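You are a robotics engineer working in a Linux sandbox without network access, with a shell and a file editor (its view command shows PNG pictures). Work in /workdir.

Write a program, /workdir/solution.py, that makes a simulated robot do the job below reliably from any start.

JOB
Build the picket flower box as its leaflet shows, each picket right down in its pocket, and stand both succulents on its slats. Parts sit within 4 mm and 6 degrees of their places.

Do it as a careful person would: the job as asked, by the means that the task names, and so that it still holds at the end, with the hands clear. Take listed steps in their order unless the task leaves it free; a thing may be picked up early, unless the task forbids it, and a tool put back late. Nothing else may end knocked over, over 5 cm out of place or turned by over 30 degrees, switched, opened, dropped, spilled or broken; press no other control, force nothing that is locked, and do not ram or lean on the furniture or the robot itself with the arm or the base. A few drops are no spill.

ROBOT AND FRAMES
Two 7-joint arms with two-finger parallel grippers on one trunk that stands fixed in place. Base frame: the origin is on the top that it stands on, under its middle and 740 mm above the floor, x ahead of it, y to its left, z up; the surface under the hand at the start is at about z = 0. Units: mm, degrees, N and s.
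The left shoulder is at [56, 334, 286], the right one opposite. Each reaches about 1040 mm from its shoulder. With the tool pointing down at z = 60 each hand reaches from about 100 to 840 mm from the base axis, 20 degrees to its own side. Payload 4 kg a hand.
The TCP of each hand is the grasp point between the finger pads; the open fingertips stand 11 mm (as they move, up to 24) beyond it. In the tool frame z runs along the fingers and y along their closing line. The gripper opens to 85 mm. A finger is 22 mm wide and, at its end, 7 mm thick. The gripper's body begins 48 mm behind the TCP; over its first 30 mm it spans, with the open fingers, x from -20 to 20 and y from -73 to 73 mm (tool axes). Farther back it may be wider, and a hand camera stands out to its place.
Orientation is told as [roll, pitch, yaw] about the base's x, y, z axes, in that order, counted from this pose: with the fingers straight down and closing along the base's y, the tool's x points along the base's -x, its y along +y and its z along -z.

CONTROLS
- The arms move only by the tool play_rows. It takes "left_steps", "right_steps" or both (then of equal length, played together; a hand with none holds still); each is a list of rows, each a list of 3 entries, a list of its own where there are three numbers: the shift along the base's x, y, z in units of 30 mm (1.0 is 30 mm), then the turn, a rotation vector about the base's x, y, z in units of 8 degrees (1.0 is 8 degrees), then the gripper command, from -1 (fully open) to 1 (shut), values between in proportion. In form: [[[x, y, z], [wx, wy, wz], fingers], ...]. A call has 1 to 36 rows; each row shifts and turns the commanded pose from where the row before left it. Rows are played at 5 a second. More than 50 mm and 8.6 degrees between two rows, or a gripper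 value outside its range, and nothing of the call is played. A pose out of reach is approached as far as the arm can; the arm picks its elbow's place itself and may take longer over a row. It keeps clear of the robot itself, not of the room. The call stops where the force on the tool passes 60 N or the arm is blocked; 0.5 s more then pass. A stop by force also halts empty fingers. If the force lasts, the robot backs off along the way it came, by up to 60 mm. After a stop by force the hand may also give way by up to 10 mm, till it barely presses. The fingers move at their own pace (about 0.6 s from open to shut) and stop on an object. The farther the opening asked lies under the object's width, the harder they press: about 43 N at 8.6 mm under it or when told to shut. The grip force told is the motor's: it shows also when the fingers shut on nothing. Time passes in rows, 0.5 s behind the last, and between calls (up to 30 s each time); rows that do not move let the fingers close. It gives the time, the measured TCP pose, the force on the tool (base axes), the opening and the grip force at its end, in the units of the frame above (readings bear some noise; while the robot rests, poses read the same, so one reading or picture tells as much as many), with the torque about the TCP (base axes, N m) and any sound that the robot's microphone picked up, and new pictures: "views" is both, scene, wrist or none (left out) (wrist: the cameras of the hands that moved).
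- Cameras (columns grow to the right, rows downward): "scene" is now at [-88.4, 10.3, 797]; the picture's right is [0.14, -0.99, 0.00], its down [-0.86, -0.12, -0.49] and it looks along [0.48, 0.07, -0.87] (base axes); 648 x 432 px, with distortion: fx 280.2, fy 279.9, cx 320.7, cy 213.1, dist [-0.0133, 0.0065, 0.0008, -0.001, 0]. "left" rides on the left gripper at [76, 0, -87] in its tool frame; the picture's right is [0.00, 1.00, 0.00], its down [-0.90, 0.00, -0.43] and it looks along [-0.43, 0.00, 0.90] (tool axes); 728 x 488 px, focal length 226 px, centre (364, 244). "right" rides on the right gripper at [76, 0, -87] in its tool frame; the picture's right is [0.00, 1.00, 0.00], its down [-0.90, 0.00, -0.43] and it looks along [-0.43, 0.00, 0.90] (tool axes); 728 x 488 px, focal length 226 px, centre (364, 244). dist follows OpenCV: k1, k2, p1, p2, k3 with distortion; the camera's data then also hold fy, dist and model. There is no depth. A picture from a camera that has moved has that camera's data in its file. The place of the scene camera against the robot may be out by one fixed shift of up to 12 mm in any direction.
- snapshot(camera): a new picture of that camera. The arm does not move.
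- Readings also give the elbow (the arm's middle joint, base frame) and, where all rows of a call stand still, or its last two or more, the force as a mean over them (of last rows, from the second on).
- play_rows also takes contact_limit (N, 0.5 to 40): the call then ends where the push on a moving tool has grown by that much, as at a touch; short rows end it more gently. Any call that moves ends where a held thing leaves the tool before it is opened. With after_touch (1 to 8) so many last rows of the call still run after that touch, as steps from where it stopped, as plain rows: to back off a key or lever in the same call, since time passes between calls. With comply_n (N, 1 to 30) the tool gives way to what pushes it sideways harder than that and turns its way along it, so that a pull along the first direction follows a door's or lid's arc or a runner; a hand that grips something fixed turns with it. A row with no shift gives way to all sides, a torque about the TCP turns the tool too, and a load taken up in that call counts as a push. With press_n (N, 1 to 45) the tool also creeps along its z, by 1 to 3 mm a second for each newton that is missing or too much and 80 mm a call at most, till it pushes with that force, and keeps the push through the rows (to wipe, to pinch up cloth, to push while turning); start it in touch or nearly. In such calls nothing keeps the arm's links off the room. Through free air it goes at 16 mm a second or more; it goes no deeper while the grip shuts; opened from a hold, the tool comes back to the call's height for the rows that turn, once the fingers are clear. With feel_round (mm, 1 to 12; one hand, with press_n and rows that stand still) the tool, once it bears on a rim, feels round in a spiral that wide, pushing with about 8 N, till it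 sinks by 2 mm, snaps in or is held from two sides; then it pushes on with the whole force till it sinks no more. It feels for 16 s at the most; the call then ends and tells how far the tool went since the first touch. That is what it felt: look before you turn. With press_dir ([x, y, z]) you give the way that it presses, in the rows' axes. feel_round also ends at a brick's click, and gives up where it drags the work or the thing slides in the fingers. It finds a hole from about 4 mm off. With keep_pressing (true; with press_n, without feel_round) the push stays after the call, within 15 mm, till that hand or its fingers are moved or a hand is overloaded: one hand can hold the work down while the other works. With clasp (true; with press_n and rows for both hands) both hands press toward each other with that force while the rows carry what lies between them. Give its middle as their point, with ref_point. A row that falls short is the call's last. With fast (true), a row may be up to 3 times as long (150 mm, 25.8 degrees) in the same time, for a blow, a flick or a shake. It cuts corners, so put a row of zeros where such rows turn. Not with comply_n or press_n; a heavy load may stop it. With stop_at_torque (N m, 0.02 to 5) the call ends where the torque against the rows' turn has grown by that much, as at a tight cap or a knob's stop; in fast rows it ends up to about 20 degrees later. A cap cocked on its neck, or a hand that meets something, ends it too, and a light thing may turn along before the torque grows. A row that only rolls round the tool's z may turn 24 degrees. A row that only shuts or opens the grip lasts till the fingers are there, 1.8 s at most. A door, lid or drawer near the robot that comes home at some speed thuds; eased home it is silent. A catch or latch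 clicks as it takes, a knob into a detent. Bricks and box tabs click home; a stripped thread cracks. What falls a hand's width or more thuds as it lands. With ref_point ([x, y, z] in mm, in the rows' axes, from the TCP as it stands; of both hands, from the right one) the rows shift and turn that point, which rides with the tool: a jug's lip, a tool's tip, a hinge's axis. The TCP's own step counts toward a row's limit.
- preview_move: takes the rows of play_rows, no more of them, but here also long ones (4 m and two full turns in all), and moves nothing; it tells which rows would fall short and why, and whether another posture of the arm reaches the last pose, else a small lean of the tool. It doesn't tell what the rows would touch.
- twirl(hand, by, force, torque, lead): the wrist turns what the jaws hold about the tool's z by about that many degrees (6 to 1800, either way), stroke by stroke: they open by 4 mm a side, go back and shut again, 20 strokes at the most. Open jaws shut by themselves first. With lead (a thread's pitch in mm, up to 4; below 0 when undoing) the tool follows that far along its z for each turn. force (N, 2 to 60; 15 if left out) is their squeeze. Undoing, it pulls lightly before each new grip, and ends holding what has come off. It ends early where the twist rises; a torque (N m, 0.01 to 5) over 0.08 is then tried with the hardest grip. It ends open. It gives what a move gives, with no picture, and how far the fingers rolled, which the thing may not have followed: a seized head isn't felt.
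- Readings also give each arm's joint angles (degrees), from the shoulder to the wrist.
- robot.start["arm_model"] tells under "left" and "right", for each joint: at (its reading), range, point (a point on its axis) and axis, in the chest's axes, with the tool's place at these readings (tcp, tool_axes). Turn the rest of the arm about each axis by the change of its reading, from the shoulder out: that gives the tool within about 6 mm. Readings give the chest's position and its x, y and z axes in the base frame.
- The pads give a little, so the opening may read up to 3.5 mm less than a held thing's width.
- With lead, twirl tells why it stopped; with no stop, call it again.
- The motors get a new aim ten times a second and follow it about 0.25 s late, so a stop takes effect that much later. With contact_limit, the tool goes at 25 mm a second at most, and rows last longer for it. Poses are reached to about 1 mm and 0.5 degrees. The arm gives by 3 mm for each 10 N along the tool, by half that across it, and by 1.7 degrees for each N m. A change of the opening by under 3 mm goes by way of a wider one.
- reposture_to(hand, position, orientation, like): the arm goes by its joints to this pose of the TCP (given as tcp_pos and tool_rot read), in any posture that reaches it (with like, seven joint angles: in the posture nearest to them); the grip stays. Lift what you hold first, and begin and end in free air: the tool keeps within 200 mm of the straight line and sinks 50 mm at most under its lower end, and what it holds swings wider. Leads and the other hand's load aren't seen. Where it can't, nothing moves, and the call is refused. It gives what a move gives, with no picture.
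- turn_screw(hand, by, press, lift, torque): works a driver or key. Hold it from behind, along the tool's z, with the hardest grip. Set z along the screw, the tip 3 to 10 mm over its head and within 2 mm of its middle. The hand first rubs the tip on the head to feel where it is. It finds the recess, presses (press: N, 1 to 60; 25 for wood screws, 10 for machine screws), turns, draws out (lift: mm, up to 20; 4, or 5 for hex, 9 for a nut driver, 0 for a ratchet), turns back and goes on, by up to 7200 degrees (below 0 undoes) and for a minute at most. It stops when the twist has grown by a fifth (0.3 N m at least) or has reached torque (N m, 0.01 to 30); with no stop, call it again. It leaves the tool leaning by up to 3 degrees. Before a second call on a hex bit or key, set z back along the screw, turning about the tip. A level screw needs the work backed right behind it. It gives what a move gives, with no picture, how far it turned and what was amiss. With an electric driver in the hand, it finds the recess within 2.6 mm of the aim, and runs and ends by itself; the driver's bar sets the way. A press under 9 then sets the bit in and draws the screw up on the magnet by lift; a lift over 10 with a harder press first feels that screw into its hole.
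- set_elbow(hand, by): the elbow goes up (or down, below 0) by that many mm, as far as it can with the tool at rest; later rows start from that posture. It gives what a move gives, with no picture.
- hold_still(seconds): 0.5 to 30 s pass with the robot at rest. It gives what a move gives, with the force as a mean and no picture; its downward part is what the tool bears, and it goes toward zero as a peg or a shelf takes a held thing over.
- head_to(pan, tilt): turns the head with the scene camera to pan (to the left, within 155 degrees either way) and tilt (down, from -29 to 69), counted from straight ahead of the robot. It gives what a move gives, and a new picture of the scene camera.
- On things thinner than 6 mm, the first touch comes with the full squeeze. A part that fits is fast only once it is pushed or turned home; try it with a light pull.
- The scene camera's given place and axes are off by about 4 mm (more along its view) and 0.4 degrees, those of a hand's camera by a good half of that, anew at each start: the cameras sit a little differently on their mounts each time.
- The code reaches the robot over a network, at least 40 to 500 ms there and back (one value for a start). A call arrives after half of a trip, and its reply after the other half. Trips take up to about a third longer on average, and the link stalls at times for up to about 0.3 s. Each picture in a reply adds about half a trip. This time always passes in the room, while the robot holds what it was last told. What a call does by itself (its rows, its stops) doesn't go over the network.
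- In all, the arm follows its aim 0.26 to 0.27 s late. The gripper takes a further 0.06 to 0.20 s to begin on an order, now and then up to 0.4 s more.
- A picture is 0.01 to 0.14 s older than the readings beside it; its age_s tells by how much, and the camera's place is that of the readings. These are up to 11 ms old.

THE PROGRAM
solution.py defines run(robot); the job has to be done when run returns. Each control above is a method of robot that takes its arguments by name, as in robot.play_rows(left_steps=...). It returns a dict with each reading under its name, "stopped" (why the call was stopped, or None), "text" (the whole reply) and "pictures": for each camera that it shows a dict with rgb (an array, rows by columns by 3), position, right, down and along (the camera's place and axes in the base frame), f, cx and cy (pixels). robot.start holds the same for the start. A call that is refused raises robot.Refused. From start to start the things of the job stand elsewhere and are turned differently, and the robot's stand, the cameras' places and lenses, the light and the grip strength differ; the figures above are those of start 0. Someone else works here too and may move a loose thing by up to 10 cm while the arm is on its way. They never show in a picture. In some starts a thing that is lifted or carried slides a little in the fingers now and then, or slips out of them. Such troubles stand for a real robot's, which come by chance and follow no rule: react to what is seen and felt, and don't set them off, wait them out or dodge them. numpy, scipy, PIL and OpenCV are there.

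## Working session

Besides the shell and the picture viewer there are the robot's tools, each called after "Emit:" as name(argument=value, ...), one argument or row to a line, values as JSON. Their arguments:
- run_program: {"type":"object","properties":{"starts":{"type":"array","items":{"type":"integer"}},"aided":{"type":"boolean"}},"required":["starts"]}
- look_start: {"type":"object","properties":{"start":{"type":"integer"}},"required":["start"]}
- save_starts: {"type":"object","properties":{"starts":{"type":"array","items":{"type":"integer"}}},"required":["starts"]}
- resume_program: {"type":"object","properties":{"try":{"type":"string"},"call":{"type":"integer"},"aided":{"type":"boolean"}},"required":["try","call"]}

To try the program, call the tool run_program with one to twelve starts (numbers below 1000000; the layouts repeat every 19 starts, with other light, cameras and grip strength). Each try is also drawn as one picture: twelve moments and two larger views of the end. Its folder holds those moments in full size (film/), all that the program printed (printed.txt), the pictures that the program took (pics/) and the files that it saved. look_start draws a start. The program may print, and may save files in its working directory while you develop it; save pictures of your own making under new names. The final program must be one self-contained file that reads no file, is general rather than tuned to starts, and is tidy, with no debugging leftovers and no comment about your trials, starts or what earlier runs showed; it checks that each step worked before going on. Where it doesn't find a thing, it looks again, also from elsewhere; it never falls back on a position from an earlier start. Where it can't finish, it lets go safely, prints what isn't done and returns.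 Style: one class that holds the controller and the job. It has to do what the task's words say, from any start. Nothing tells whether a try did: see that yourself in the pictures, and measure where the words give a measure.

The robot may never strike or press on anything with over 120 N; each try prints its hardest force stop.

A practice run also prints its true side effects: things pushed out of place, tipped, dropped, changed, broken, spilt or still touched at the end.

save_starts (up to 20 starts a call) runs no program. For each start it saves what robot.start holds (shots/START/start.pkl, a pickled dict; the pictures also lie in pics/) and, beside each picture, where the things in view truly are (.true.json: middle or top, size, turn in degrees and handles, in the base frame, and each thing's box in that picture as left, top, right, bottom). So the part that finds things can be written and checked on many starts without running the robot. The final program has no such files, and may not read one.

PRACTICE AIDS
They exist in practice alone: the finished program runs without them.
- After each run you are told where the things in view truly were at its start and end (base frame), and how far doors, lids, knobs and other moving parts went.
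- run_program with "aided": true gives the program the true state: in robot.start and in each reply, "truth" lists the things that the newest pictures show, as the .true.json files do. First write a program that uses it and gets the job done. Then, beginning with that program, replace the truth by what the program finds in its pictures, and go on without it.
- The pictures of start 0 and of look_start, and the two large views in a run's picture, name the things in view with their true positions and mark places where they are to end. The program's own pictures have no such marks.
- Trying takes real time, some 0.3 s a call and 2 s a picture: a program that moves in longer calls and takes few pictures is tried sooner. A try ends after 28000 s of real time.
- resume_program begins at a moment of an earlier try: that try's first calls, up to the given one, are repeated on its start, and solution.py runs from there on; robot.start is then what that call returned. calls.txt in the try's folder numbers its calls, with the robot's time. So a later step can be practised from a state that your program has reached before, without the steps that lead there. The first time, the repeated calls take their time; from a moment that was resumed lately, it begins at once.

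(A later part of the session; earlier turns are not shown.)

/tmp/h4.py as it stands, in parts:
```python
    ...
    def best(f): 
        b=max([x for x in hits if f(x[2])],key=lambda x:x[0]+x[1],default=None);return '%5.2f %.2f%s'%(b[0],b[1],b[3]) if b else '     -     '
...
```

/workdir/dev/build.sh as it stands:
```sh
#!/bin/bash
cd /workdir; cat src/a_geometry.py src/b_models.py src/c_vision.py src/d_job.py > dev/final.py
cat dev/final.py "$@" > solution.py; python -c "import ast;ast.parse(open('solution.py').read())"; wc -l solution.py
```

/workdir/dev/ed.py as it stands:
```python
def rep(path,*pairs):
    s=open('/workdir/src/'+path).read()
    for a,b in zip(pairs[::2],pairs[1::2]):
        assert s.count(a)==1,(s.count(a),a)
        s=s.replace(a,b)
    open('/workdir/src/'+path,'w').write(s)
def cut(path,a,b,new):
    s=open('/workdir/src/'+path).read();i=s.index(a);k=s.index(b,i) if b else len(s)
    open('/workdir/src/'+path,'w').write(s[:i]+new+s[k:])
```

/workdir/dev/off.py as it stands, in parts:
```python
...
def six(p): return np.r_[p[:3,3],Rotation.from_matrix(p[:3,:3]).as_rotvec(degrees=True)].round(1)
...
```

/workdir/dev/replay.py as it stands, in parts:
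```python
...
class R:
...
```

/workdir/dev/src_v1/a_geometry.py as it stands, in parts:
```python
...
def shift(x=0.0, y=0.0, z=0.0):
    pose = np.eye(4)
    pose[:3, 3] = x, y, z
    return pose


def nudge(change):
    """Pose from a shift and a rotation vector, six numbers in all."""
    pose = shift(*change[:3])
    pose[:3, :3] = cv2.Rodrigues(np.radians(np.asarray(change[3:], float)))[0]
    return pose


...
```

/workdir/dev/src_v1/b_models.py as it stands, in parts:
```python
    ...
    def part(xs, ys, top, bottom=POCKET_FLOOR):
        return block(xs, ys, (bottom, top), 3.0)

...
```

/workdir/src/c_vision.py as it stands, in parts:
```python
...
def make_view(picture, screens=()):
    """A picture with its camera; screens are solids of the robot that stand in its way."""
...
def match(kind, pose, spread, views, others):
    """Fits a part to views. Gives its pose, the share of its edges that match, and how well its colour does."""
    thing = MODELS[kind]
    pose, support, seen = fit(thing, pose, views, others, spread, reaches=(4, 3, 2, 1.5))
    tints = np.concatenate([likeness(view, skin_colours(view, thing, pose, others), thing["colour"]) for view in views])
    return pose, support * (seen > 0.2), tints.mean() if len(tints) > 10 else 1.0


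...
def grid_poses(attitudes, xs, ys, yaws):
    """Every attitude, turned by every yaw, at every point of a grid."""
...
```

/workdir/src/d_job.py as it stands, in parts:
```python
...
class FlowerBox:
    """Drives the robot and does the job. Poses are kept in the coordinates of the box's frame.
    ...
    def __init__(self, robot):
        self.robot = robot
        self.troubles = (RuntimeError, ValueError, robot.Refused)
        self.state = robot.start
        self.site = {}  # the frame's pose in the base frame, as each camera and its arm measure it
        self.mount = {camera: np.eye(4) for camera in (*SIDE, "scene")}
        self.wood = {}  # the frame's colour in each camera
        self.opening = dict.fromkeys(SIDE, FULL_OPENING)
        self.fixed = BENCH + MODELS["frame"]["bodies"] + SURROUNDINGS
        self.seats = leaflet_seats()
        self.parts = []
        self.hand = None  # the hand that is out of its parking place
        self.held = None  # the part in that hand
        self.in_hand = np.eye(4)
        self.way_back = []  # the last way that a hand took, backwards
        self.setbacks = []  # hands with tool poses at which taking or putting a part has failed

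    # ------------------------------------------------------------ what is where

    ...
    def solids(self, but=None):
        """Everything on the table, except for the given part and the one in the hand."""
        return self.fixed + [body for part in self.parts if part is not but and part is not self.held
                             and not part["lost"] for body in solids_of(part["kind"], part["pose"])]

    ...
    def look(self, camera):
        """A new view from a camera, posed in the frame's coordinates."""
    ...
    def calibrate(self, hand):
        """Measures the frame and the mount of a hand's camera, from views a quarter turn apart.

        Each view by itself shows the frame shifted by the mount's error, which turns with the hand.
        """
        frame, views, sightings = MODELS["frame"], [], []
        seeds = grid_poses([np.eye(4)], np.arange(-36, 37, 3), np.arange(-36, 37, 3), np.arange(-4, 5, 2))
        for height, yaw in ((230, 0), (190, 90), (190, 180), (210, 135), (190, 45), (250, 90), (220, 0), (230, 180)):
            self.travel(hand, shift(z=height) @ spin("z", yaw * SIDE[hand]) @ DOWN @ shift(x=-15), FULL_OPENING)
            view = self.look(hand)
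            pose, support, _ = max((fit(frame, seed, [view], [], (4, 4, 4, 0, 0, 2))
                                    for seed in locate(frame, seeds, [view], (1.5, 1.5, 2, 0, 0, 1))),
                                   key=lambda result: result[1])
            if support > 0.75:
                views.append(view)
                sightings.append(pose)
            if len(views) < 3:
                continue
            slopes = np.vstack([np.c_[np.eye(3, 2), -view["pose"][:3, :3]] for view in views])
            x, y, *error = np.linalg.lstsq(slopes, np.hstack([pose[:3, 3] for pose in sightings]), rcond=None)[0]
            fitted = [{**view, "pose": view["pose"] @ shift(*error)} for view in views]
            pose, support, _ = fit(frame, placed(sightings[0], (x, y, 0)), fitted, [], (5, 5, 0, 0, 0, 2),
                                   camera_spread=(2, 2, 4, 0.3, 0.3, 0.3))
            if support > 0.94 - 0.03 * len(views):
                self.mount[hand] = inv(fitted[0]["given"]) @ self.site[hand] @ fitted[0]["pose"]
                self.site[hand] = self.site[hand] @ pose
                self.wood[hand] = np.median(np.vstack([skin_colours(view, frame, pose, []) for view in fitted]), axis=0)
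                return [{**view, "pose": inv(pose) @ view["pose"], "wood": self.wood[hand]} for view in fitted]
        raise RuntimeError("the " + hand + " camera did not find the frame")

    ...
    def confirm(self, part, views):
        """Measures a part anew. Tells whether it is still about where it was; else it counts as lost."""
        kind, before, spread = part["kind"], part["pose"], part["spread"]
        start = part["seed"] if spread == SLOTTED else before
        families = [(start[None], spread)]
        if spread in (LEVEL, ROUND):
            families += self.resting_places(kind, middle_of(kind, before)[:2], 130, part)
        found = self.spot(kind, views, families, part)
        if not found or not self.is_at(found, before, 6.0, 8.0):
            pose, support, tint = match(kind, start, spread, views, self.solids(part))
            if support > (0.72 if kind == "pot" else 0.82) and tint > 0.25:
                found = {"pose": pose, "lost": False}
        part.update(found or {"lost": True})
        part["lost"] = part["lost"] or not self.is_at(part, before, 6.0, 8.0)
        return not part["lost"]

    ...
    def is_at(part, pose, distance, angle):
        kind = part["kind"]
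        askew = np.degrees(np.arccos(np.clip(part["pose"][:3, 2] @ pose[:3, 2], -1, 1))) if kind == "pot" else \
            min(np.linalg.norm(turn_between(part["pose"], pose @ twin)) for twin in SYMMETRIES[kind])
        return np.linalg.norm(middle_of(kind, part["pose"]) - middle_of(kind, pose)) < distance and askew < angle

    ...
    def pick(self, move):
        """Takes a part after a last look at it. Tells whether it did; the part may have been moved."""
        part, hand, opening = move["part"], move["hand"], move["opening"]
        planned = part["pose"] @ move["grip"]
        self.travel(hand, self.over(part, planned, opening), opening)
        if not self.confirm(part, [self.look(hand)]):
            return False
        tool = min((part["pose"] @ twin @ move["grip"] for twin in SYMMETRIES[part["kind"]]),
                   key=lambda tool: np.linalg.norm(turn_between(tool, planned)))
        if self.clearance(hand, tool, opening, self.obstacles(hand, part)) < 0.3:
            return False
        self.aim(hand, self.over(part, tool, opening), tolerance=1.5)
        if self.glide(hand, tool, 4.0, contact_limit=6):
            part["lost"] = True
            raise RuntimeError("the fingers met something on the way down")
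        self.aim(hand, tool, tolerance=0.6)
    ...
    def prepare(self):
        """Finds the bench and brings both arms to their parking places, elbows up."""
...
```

```bash
cd /workdir; python - <<'E'
import sys; sys.path.insert(0,'dev')
from ed import *
rep('d_job.py',
'''            pose, support, tint = match(kind, start, spread, views, self.solids(part))
            if support > (0.72''','''            loosened = np.maximum(spread, (0, 0, kind == "pot", 0, 0, 0))
            pose, support, tint = match(kind, start, loosened, views, self.solids(part))
            if support > (0.72''',
'''        self.setbacks = []  # hands with tool poses at which taking or putting a part has failed
''','''        self.setbacks = []  # hands with tool poses at which taking or putting a part has failed
        self.doubted = []  # poses at which a close look did not make out the part that was expected
''',
'''        if not self.confirm(part, [self.look(hand)]):
            return False
        tool = min(''','''        expected = dict(part)
        if not self.confirm(part, [self.look(hand)]):
            # A part that the searches from above keep finding here is just hard to make out from close by.
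            self.doubted.append(expected["pose"])
            if sum(self.is_at(expected, pose, 4.0, 6.0) for pose in self.doubted) < 3:
                return False
            part.update(expected)
        tool = min(''')
E
cat > dev/cal3.py <<'E'
__name__='x'
exec(open('/workdir/dev/replay.py').read())
for run in sys.argv[1:]:
    try:
        j=FlowerBox(R(run)); j.prepare(); out=[]
        for h in ('right','left'):
            v=j.calibrate(h); out.append(f'{h} n{len(v)} {six(j.site[h])[[0,1,5]]} m{six(j.mount[h])[:3]}')
        print(run,*out,flush=True)
    except Exception as e: print(run,'ERR',repr(e)[:100],flush=True)
E
R=$(ls runs | grep -E '^(014|018|019)'); python dev/cal3.py $(echo "$R" | awk 'NR%2') > /tmp/a.txt 2>&1 & python dev/cal3.py $(echo "$R" | awk 'NR%2==0') > /tmp/b.txt 2>&1; wait; cat /tmp/a.txt /tmp/b.txt | sort
```

```text
014_start19 ERR IndexError('pop from empty list')
014_start21 ERR IndexError('pop from empty list')
014_start26 ERR IndexError('pop from empty list')
014_start31 ERR IndexError('pop from empty list')
014_start33 ERR IndexError('pop from empty list')
014_start35 ERR IndexError('pop from empty list')
014_start39 ERR IndexError('pop from empty list')
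014_start56 ERR IndexError('pop from empty list')
018_start43 right n3 [315.3 -50.5  -0.1] m[0.1 2.  0.6] left n3 [314.  -49.4  -0.1] m[-2.4  0.7 -3.3]
018_start45 right n3 [315.3 -50.8   0.1] m[ 1.  -0.9 -0.3] left n3 [313.9 -49.8  -0. ] m[-1.1  2.9 -2.8]
018_start46 right n3 [264.5  -0.6   0. ] m[ 0.2 -1.3 -3.8] left n3 [264.8   0.7   0.1] m[ 1.4 -2.  -4.1]
018_start50 right n3 [315.3 -99.6  -0.1] m[1.1 0.6 2.2] left n3 [ 315.6 -100.6   -0. ] m[1.1 0.2 1.8]
018_start54 right n3 [314.3  50.    0.1] m[ 0.5 -0.   2.1] left n3 [316.3  50.3  -0.1] m[3.1 0.4 2.2]
018_start73 right n3 [315.9  49.8  -0.1] m[-0.8 -1.9  1.7] left n3 [314.2  49.5  -0.1] m[ 0.1 -0.5 -1. ]
019_start57 right n3 [264.  100.4  -0.3] m[ 2.6  0.5 -2. ] left n3 [266.  100.3  -0.2] m[ 1.9  1.6 -4.8]
019_start60 right n3 [265.8   0.9  -0.1] m[-1.5  1.6  2. ] left n3 [264.8  -0.2  -0.1] m[ 1.7  0.6 -1. ]
019_start61 right n3 [315.3 -50.6   0.2] m[2.3 0.3 3.4] left n3 [315.3 -49.1  -0. ] m[-0.8 -0.7  1.4]
019_start63 right n3 [265.   -0.5   0.1] m[0.2 3.5 2.3] left n3 [263.7   0.3  -0.1] m[0.5 0.1 3.6]
019_start66 right n3 [ 315.4 -100.     0.1] m[1.4 0.5 4. ] left n3 [ 315.3 -101.5   -0.1] m[ 0.5 -1.1  1. ]
019_start67 right n3 [315.   -0.6  -0.1] m[1.6 0.8 1.7] left n3 [313.9   0.8  -0.1] m[-0.7  0.4  0.1]
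019_start68 right n3 [265.   51.1  -0.1] m[ 1.4  0.5 -1.3] left n3 [264.8  49.   -0.3] m[-0.2  0.3  4.2]
019_start70 right n3 [264.6  -0.7  -0.1] m[ 1.3  0.4 -1.2] left n3 [265.4   0.4  -0.4] m[-2.5 -1.  -1.1]
019_start71 right n3 [315.5 -50.1   0.1] m[ 0.4  2.  -0.4] left n3 [314.2 -50.7   0.1] m[-0.9  1.5 -0.4]
019_start72 right n3 [ 265.  -100.8    0.2] m[-2.7  1.7 -0. ] left n3 [265.  -99.3   0.1] m[ 2.7  4.2 -0.5]
019_start74 right n3 [314.8  -0.3  -0.2] m[-1.7 -1.5 -5.5] left n3 [315.    0.8  -0.4] m[4.2 2.1 1.4]
019_start75 right n3 [314.1  -0.2   0.1] m[0.9 1.6 4. ] left n3 [316.    0.3   0.2] m[3.9 3.3 1.4]
```

```bash
cd /workdir; cat > dev/cal4.py <<'E'
__name__='x'
exec(open('/workdir/dev/replay.py').read())
class P(R):
    def __init__(s,run,rng):
        super().__init__(run); s.e={c:nudge(rng.normal(size=6)*((2.5,2.5,3,.25,.25,.25) if c!='scene' else (4,4,5,.3,.3,.3))) for c in ('left','right','scene')}
    def snapshot(s,camera):
        r=super().snapshot(camera); p=r['pictures'][camera]; g=make_view(p)['given']@s.e[camera]
        p.update(position=g[:3,3],right=g[:3,0],down=g[:3,1],along=g[:3,2]); return r
rng=np.random.default_rng(int(sys.argv[1]))
for run in sys.argv[2:]*2:
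    try:
        j=FlowerBox(P(run,rng)); j.prepare(); out=[str(six(j.site['scene'])[[0,1,2,5]])]
        for h in ('right','left'):
            v=j.calibrate(h); out.append(f'{h[0]} n{len(v)} {six(j.site[h])[[0,1,5]]} m{six(j.mount[h])[:3]}')
        print(run[4:],*out,flush=True)
    except Exception as e: print(run,'ERR',repr(e)[:100],flush=True)
E
R=$(ls runs | grep -E '^(018|019)'); python dev/cal4.py 1 $(echo "$R" | awk 'NR%2') > /tmp/a.txt 2>&1 & python dev/cal4.py 2 $(echo "$R" | awk 'NR%2==0') > /tmp/b.txt 2>&1; wait; cat /tmp/a.txt /tmp/b.txt | sort | tr -s ' '
```

```text
019_start63 ERR RuntimeError('the left camera did not find the frame')
start43 [306. -53. -6.7 0.2] r n3 [315.3 -50.5 -0.1] m[1.6 2.4 0.8] l n3 [314. -49.4 0.1] m[-1.4 0.2 -5.4]
start43 [316.3 -54.2 0.1 0.7] r n3 [315.3 -50.5 -0.2] m[ 1.5 0.6 -0.4] l n3 [314. -49.4 -0. ] m[-3.5 -1.6 -4.3]
start45 [305.5 -46.8 -6.7 -0.4] r n3 [315.3 -50.7 0.3] m[-0.9 -1.4 2.7] l n3 [313.9 -49.8 -0.3] m[-0.4 8.2 -5. ]
start45 [314.9 -49.5 -13.5 0.1] r n3 [315.3 -50.7 0.3] m[ 1.4 -2.9 -1.1] l n3 [314. -49.8 -0. ] m[-2.1 3.5 -1.6]
start46 [258.4 -9.3 -5.1 0.1] r n3 [264.5 -0.7 -0.3] m[ 2.5 -1.5 0.8] l n3 [264.8 0.8 0.4] m[-0.2 -1.8 -1.2]
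start46 [264.7 -11.6 2.7 -0. ] r n3 [264.5 -0.7 0. ] m[ 7. 3.4 -3.3] l n3 [264.8 0.7 0. ] m[ 3.1 -1.4 -4.1]
start50 [ 323.4 -104.4 -9.7 -0.2] r n3 [315.3 -99.7 0. ] m[ 3.9 -1.6 -4.1] l n3 [ 315.6 -100.6 -0.1] m[ 0.7 2.5 -0.7]
start50 [ 330. -100.3 -2.1 0.3] r n3 [315.3 -99.6 -0.2] m[-0.7 1. 0.4] l n3 [ 315.6 -100.5 -0.4] m[-0.6 3.1 4.5]
start54 [301.8 54.6 -8.5 0.3] r n3 [314.3 50. 0.2] m[0.6 2.4 2.4] l n3 [316.3 50.3 -0.2] m[4.7 4.6 1.7]
start54 [306.4 58.7 -2.5 0.6] r n3 [314.3 50. 0.1] m[2.4 0.4 5.9] l n3 [316.3 50.2 -0.4] m[ 2.2 3.6 -3.2]
start57 [262.2 100.2 4.2 0.3] r n3 [264. 100.4 -0.2] m[ 2.4 -0.4 0.9] l n3 [265.9 100.3 -0.3] m[ 0.1 4.3 -7.6]
start57 [271.5 112. -0.3 0.9] r n3 [264. 100.4 -0.6] m[ 3.9 0.8 -0. ] l n3 [265.9 100.3 -0.4] m[ 3.3 2.1 -3.8]
start60 [287.4 -8.2 0.6 -0.3] r n3 [265.9 0.8 0.3] m[-0.3 6.5 0.1] l n3 [264.9 -0.2 -0. ] m[ 3.5 -2.8 -5.1]
start60 [288.2 4.8 -10.1 0. ] r n3 [265.9 0.9 0.3] m[-3.5 2.1 2.6] l n3 [264.8 -0.2 0. ] m[ 1.5 -1.8 -8.1]
start61 [303. -52.2 0.7 -0.3] r n3 [315.4 -50.6 0.3] m[2.9 1.4 1.1] l n3 [315.3 -49.1 0.3] m[ 1.2 -2.4 0.7]
start61 [305.3 -39.2 0.5 -0.1] r n3 [315.4 -50.5 0.6] m[1.5 0.4 2.8] l n3 [315.3 -49.1 0.1] m[-1.7 -1.2 5.7]
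start63 [257.6 -5.3 8.3 0.4] r n3 [265. -0.4 0.2] m[-0.9 2.4 3.1] l n3 [263.8 0.2 -0.6] m[ 2.9 -1.4 3.8]
start66 [ 325. -100.3 -0.9 0.3] r n3 [ 315.4 -100. 0.2] m[0.8 1.3 6.6] l n3 [ 315.3 -101.5 -0.2] m[ 0.2 0.7 -1. ]
start66 [322.8 -91.7 -9. 0.5] r n3 [ 315.4 -100. -0.1] m[2.1 0.5 8.3] l n3 [ 315.4 -101.6 0.6] m[-2.3 -1.8 1.3]
start67 [312.6 10.5 3.8 0.9] r n3 [315.1 -0.6 0.3] m[3.3 2.4 1.8] l n3 [314. 0.8 -0. ] m[1.8 1.3 2.4]
start67 [320.8 -0.7 7.3 0.7] r n3 [315. -0.7 -0.2] m[3.2 2.4 3.7] l n3 [313.9 0.8 -0.1] m[-4.2 1.9 -0.3]
start68 [269.5 57.7 0.9 0.5] r n3 [265. 51. 0.1] m[-1.2 0.7 4.1] l n3 [264.8 49. -0.2] m[ 1.4 0.2 11.6]
start68 [274. 40.3 10.4 0.5] r n3 [265. 51.1 -0.4] m[1.8 0.5 0.9] l n3 [264.8 49.1 -0.5] m[-4.4 0.6 6.2]
start70 [256.6 2.1 0.6 -0.1] r n3 [264.5 -0.7 -0. ] m[-1.2 1.1 1.7] l n3 [265.5 0.5 0.1] m[-7.6 1.4 -4.1]
start70 [260.1 7.3 5.1 0.1] r n3 [264.5 -0.8 -0.4] m[ 0. 2.2 -5.5] l n3 [265.4 0.5 -0.2] m[-1. -0. -1.3]
start71 [318.1 -52.4 -1.5 -0. ] r n3 [315.4 -50.1 0.4] m[-0.6 1.5 2. ] l n3 [314.2 -50.7 -0. ] m[2.7 2.3 2.2]
start71 [339.7 -54.6 3.3 -0.4] r n3 [315.5 -50.1 0.3] m[1.4 1.1 0.2] l n3 [314.3 -50.7 -0.1] m[ 2.3 -0.1 2.1]
start72 [ 259.3 -114.3 -9.7 -0.4] r n3 [ 265. -100.8 -0.1] m[-2.4 0.7 3.4] l n3 [264.9 -99.3 -0.2] m[ 5.4 3.4 -1.4]
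start72 [ 266.3 -102. 0.6 0.1] r n3 [ 265. -100.8 0.4] m[-6.6 3.8 -1.7] l n3 [265. -99.3 -0.1] m[4.2 5.4 3.5]
start73 [313.3 44.5 -6.6 -0.4] r n3 [315.9 49.9 -0.4] m[1.4 1. 3.4] l n3 [314.3 49.6 -0.5] m[ 0.7 -2.8 2.3]
start73 [331.8 38.9 -10. 0. ] r n3 [316. 49.9 -0.4] m[-3.7 -3.2 6.8] l n3 [314.2 49.4 0.2] m[-3.9 4.1 -2.5]
start74 [305.4 6.4 -11.1 0.3] r n3 [314.9 -0.3 -0.4] m[ 0.3 0.5 -4.4] l n3 [315. 0.8 -0.7] m[0.9 2.2 0.5]
start74 [307.2 -3.6 1.2 0.2] r n3 [314.9 -0.3 -0.6] m[-3.4 -0.2 -2.3] l n3 [315. 0.8 -0.1] m[2.6 3.1 2.1]
start75 [301.3 -1.1 0.8 0.5] r n3 [314.1 -0.2 0.3] m[0. 0.2 5.2] l n3 [316. 0.3 0.2] m[5.1 3.7 4.4]
start75 [311.3 7.5 -6.7 0.5] r n3 [314.1 -0.2 0.2] m[4.3 0.4 6.7] l n3 [316. 0.3 -0.1] m[8.1 1.9 4.1]
```

```bash
cd /workdir; cat > dev/t.py <<'E'
import sys; sys.argv=['x','5']
exec(open('/workdir/dev/cal4.py').read())
_fit=fit; log=[]
def fit(*a,**k):
    r=_fit(*a,**k); log.append((len(a[2]),r)); return r
for i in range(10):
    rb=P('019_start63',rng); j=FlowerBox(rb); j.prepare(); log.clear()
    try: n=len(j.calibrate('left'))
    except Exception as e: n='ERR'
    s='';best=None
    for k,r in log:
        if k==1: best=max(best or r,r,key=lambda r:r[1]); cnt=globals().get('cnt',0)+1
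        if k==1 and cnt%8==0: s+=' %.2f%s'%(best[1],r[0][:3,3].round(0) if n!=3 else ''); best=None
        if k>1: s+=' J%.2f'%r[1]
    print(n,six(rb.e['left']),s,flush=True)
E
python dev/t.py
```

```text
3 [-2.  -3.3 -0.7  0.1  0.3  0. ]  0.96 0.91 0.91 J0.93
3 [-1.6 -1.2 -2.1  0.1 -0.  -0.1]  0.95 0.91 0.92 J0.94
3 [-2.7 -3.4  0.7 -0.3  0.3  0.2]  0.96 0.89 0.88 J0.93
3 [-0.8 -2.1  4.3  0.1  0.6  0.2]  0.96 0.91 0.90 J0.93
3 [ 0.3 -2.2  2.7 -0.3 -0.3 -0.3]  0.95 0.88 0.88 J0.94
3 [-0.1  3.3 -1.6 -0.3 -0.5 -0.1]  0.94 0.87 0.88 J0.94
3 [ 4.3  0.9 -2.8  0.2  0.  -0.2]  0.95 0.90 0.92 J0.94
3 [-0.   1.1 -1.6  0.   0.2  0.1]  0.96 0.90 0.91 J0.93
3 [ 0.  -3.7  5.8  0.3 -0.3  0.3]  0.95 0.90 0.92 J0.94
3 [ 1.6 -2.3 -3.4  0.  -0.2 -0.2]  0.95 0.90 0.91 J0.94
```

```bash
cd /workdir; grep -n "63" /tmp/a.txt /tmp/b.txt | cut -c1-60; cat > dev/t.py <<'E'
import sys; sys.argv=['x','5']
exec(open('/workdir/dev/cal4.py').read())
_fit=fit; log=[]
def fit(*a,**k):
    r=_fit(*a,**k); log.append((len(a[2]),r)); return r
for seed,name in ((1,'a'),(2,'b')):
  rng=np.random.default_rng(seed)
  for line in open(f'/tmp/{name}.txt'):
    rb=P('019_start63',rng)
    if 'ERR' not in line: continue
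    j=FlowerBox(rb); j.prepare(); log.clear(); print(six(rb.e['left']),six(j.site['left']))
    try: n=len(j.calibrate('left'))
    except Exception as e: n='ERR'
    for i,(k,r) in enumerate(log): print(k,six(r[0]),round(r[1],2)) if k>1 or i<24 else 0
E
python dev/t.py
```

```text
/tmp/b.txt:5:start63 [257.6  -5.3   8.3   0.4] r n3 [265.   
/tmp/b.txt:14:019_start63 ERR RuntimeError('the left camera 
[-1.1  1.6 -6.8  0.  -0.2 -0.3] [266.7   2.6   0.    0.    0.    0. ]
1 [-5.  -5.5 10.   0.   0.   0.1] 0.95
1 [-5.  -5.5 10.   0.   0.   0.1] 0.95
1 [-5.  -5.5 10.   0.   0.   0.1] 0.95
1 [-5.  -5.5 10.   0.   0.   0.1] 0.95
1 [-5.  -5.5 10.   0.   0.   0.1] 0.95
1 [-5.  -5.5 10.   0.   0.   0.1] 0.95
1 [-5.  -5.5 10.   0.   0.   0.1] 0.95
1 [-5.  -5.5 10.   0.   0.   0.1] 0.95
1 [ 6.   9.1 -5.1  0.   0.   0.2] 0.7
1 [ 6.   9.1 -5.2  0.   0.   0.2] 0.7
1 [ 5.9  7.2 -3.5  0.   0.   0.1] 0.62
1 [ 6.   9.1 -5.1  0.   0.   0.2] 0.7
1 [ 6.   9.1 -5.1  0.   0.   0.2] 0.7
1 [ 6.   7.2 -3.5  0.   0.   0.1] 0.62
1 [ 6.   9.1 -5.1  0.   0.   0.2] 0.7
1 [ 6.   9.1 -5.1  0.   0.   0.2] 0.7
1 [0.5 5.6 1.2 0.  0.  0.1] 0.58
1 [0.5 5.6 1.2 0.  0.  0.1] 0.58
1 [0.5 5.6 1.2 0.  0.  0.1] 0.58
1 [0.5 5.7 1.2 0.  0.  0.1] 0.58
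1 [0.5 5.6 1.2 0.  0.  0.1] 0.58
1 [0.5 5.6 1.2 0.  0.  0.1] 0.58
1 [0.5 5.6 1.2 0.  0.  0.1] 0.58
1 [0.5 5.6 1.2 0.  0.  0.1] 0.58
```

```bash
cd /workdir; python - <<'E'
import sys; sys.path.insert(0,'dev')
from ed import *
rep('d_job.py','''        seeds = grid_poses([np.eye(4)], np.arange(-36, 37, 3), np.arange(-36, 37, 3), np.arange(-4, 5, 2))
''','''        offsets = np.arange(-39, 40, 3)
        seeds = grid_poses([shift(z=z) for z in (-10, -5, 0, 5, 10)], offsets, offsets, (-3, -1, 1, 3))
''')
E
python dev/t.py | tail -4; cat dev/hbench.py | head -30; ls dev/*.pkl dev/*.txt 2>/dev/null | head; du -sh runs; df -h . | tail -1
```

```text
1 [-0.6  0.7 10.4  0.   0.   0.1] 0.91
1 [-0.6  0.7 10.4  0.   0.   0.1] 0.91
1 [-0.6  0.7 10.4  0.   0.   0.1] 0.91
3 [-3.  -2.3  0.   0.   0.   0. ] 0.94
exec(open('/workdir/dev/hunts.py').read())
runs=[r for r in RUNS if r[:3] in('013','016','017')]
def one(run):
    out=[]
    for h in collect([run]):
        j,part,views=setup(h);kind=h['kind'];c=middle_of(kind,part['pose'])[:2];t0=time.process_time();views=views[:4]
        f=j.spot(kind,views,j.resting_places(kind,c,240,part)+j.tumbled_places(kind,c,part),part)
        if not f: out.append('%s %d %s none (%d views)'%(run,h['call'],kind,len(views)));continue
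        t=min(h['truth'],key=lambda x:np.linalg.norm(middle_of(kind,f['pose'])-x[0]))
        out.append('%s %3d %-5s %dv d %.1f true tilt %.0f lean %.0f %s %s'%(run,h['call'],kind,len(views),np.linalg.norm(middle_of(kind,f['pose'])-t[0]),t[2],lean(f['pose']),{LEVEL:'L',ROUND:'R',SLOTTED:'S',TUMBLED:'T'}[f['spread']],six(f['pose'])))
    return out
import multiprocessing as mp
cv2.setNumThreads(1)
with mp.Pool(2) as pool:
    for r in pool.imap(one,sys.argv[1:] or runs): print('\n'.join(r),flush=True)
dev/t.pkl
2.0G	runs
/dev/vda        252G  3.6G   78G   5% /
```

```bash
cd /workdir; sed -i 's/f=j.spot(kind,views,j.resting_places(kind,c,240,part)+j.tumbled_places(kind,c,part),part)/f=j.spot(kind,views,j.resting_places(kind,c,240,part)+j.tumbled_places(kind,c,part),part); out.append("rss %d"%(__import__("resource").getrusage(0).ru_maxrss>>10)) if 0 else 0/' dev/hbench.py; time python dev/hbench.py 2>&1 | cut -c1-75
```

```text
013_start20  49 white 2v d 1.4 true tilt 60 lean 60 T [-42.   15.5  25.5 -5
013_start20  62 white 4v d 1.1 true tilt 56 lean 56 T [-23.2  32.1  29.2 -5
013_start20  95 white 2v d 1.4 true tilt 56 lean 57 T [-29.7  31.9  26.1 -4
013_start20 148 white 2v d 1.9 true tilt 0 lean 1 S [ -15.  -203.9   12.   
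013_start20 195 pine  3v d 1.2 true tilt 90 lean 90 L [ 87.9 133.3  63.  -7
013_start20 214 pine  2v d 2.9 true tilt 90 lean 90 L [ 87.1 134.8  63.  -7
013_start20 224 pine  2v d 0.5 true tilt 90 lean 90 L [ 88.2 134.   63.  -7
013_start20 234 pine  2v d 0.9 true tilt 90 lean 90 L [ 88.  134.2  63.  -7
013_start20 252 pine  2v d 1.1 true tilt 90 lean 90 L [ 88.  133.3  63.  -7
013_start20 261 pine  2v d 0.9 true tilt 90 lean 90 L [ 88.  133.6  63.  -7
013_start20 277 pine  2v d 1.3 true tilt 90 lean 90 L [  65.4  144.3   44. 
013_start20 287 pine  2v d 1.5 true tilt 90 lean 90 L [  65.5  144.2   44. 
013_start20 299 pine  2v d 1.3 true tilt 90 lean 90 L [  55.5  143.5   44. 
013_start20 310 pine  2v d 0.5 true tilt 90 lean 90 L [  36.1  154.1   44. 
013_start20 321 pine  2v d 2.2 true tilt 102 lean 74 T [  35.8  180.3   64.
013_start20 333 pine  2v d 1.3 true tilt 102 lean 81 T [ 36.9 201.4  50.7 -
013_start20 345 pine none (4 views)
013_start20 362 pine  2v d 3.2 true tilt 100 lean 90 L [ 37.6 248.5  32.   
013_start20 372 pine  2v d 3.3 true tilt 100 lean 90 L [ 37.4 248.6  32.   
013_start22  50 white 4v d 0.6 true tilt 0 lean 0 L [ -12.  -47.   22.   -0
013_start22 163 pine  2v d 0.4 true tilt 0 lean 1 S [  44.4 -205.8   12.   
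013_start28  49 white 4v d 0.9 true tilt 0 lean 0 L [ -7.4  56.   22.    0.
013_start28 143 white 2v d 1.1 true tilt 90 lean 90 L [   1.9 -142.3   37. 
013_start28 186 pine  2v d 18.9 true tilt 90 lean 83 T [ 87.2 -84.7  26.9 -
013_start28 196 pine none (2 views)
013_start37  48 white 2v d 1.6 true tilt 65 lean 63 T [ -49.3 -182.7   59.2
013_start37  67 white 4v d 0.5 true tilt 70 lean 70 T [ -50.3 -194.2   61.2
013_start37 101 white 4v d 0.6 true tilt 70 lean 70 T [ -50.5 -194.    61.7
013_start37 135 white 4v d 0.6 true tilt 70 lean 70 T [ -50.6 -194.4   61.3
013_start37 202 white 2v d 0.8 true tilt 90 lean 90 L [  0.6 -36.1  28.   1
013_start37 213 white 2v d 0.9 true tilt 90 lean 90 L [-11.4 -57.1  28.   1
016_start21  51 slat  4v d 1.1 true tilt 0 lean 1 T [ 21.4   1.3  74.8   0.
016_start21  97 slat  4v d 0.9 true tilt 0 lean 0 L [  0.7 289.8  12.    0.
016_start35  52 slat  4v d 3.5 true tilt 19 lean 10 T [ 24.2   1.   72.7  -
017_start33  59 slat  4v d 1.6 true tilt 19 lean 21 T [18.5 -0.5 70.7 16.6 
017_start33  79 slat  4v d 0.9 true tilt 21 lean 18 T [15.4 -1.1 71.3 14.2 
017_start33 129 slat  4v d 1.7 true tilt 0 lean 0 L [ 18.7 349.3  12.    0.
017_start35  53 slat  4v d 0.7 true tilt 19 lean 17 T [ 26.7  -0.2  70.8 -1
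017_start35  72 slat  4v d 1.5 true tilt 0 lean 1 S [22.6 -0.2 66.  -0.9 -0
017_start35 117 slat  4v d 1.9 true tilt 3 lean 7 T [-23.2  -0.3  71.   -3.
017_start35 134 slat  4v d 1.7 true tilt 3 lean 6 T [-25.4  -0.8  70.8   6.
real	5m24.370s
user	10m27.745s
sys	0m0.589s
```

```bash
cd /workdir; dev/build.sh dev/tail.py
```

```text
1873 solution.py
```

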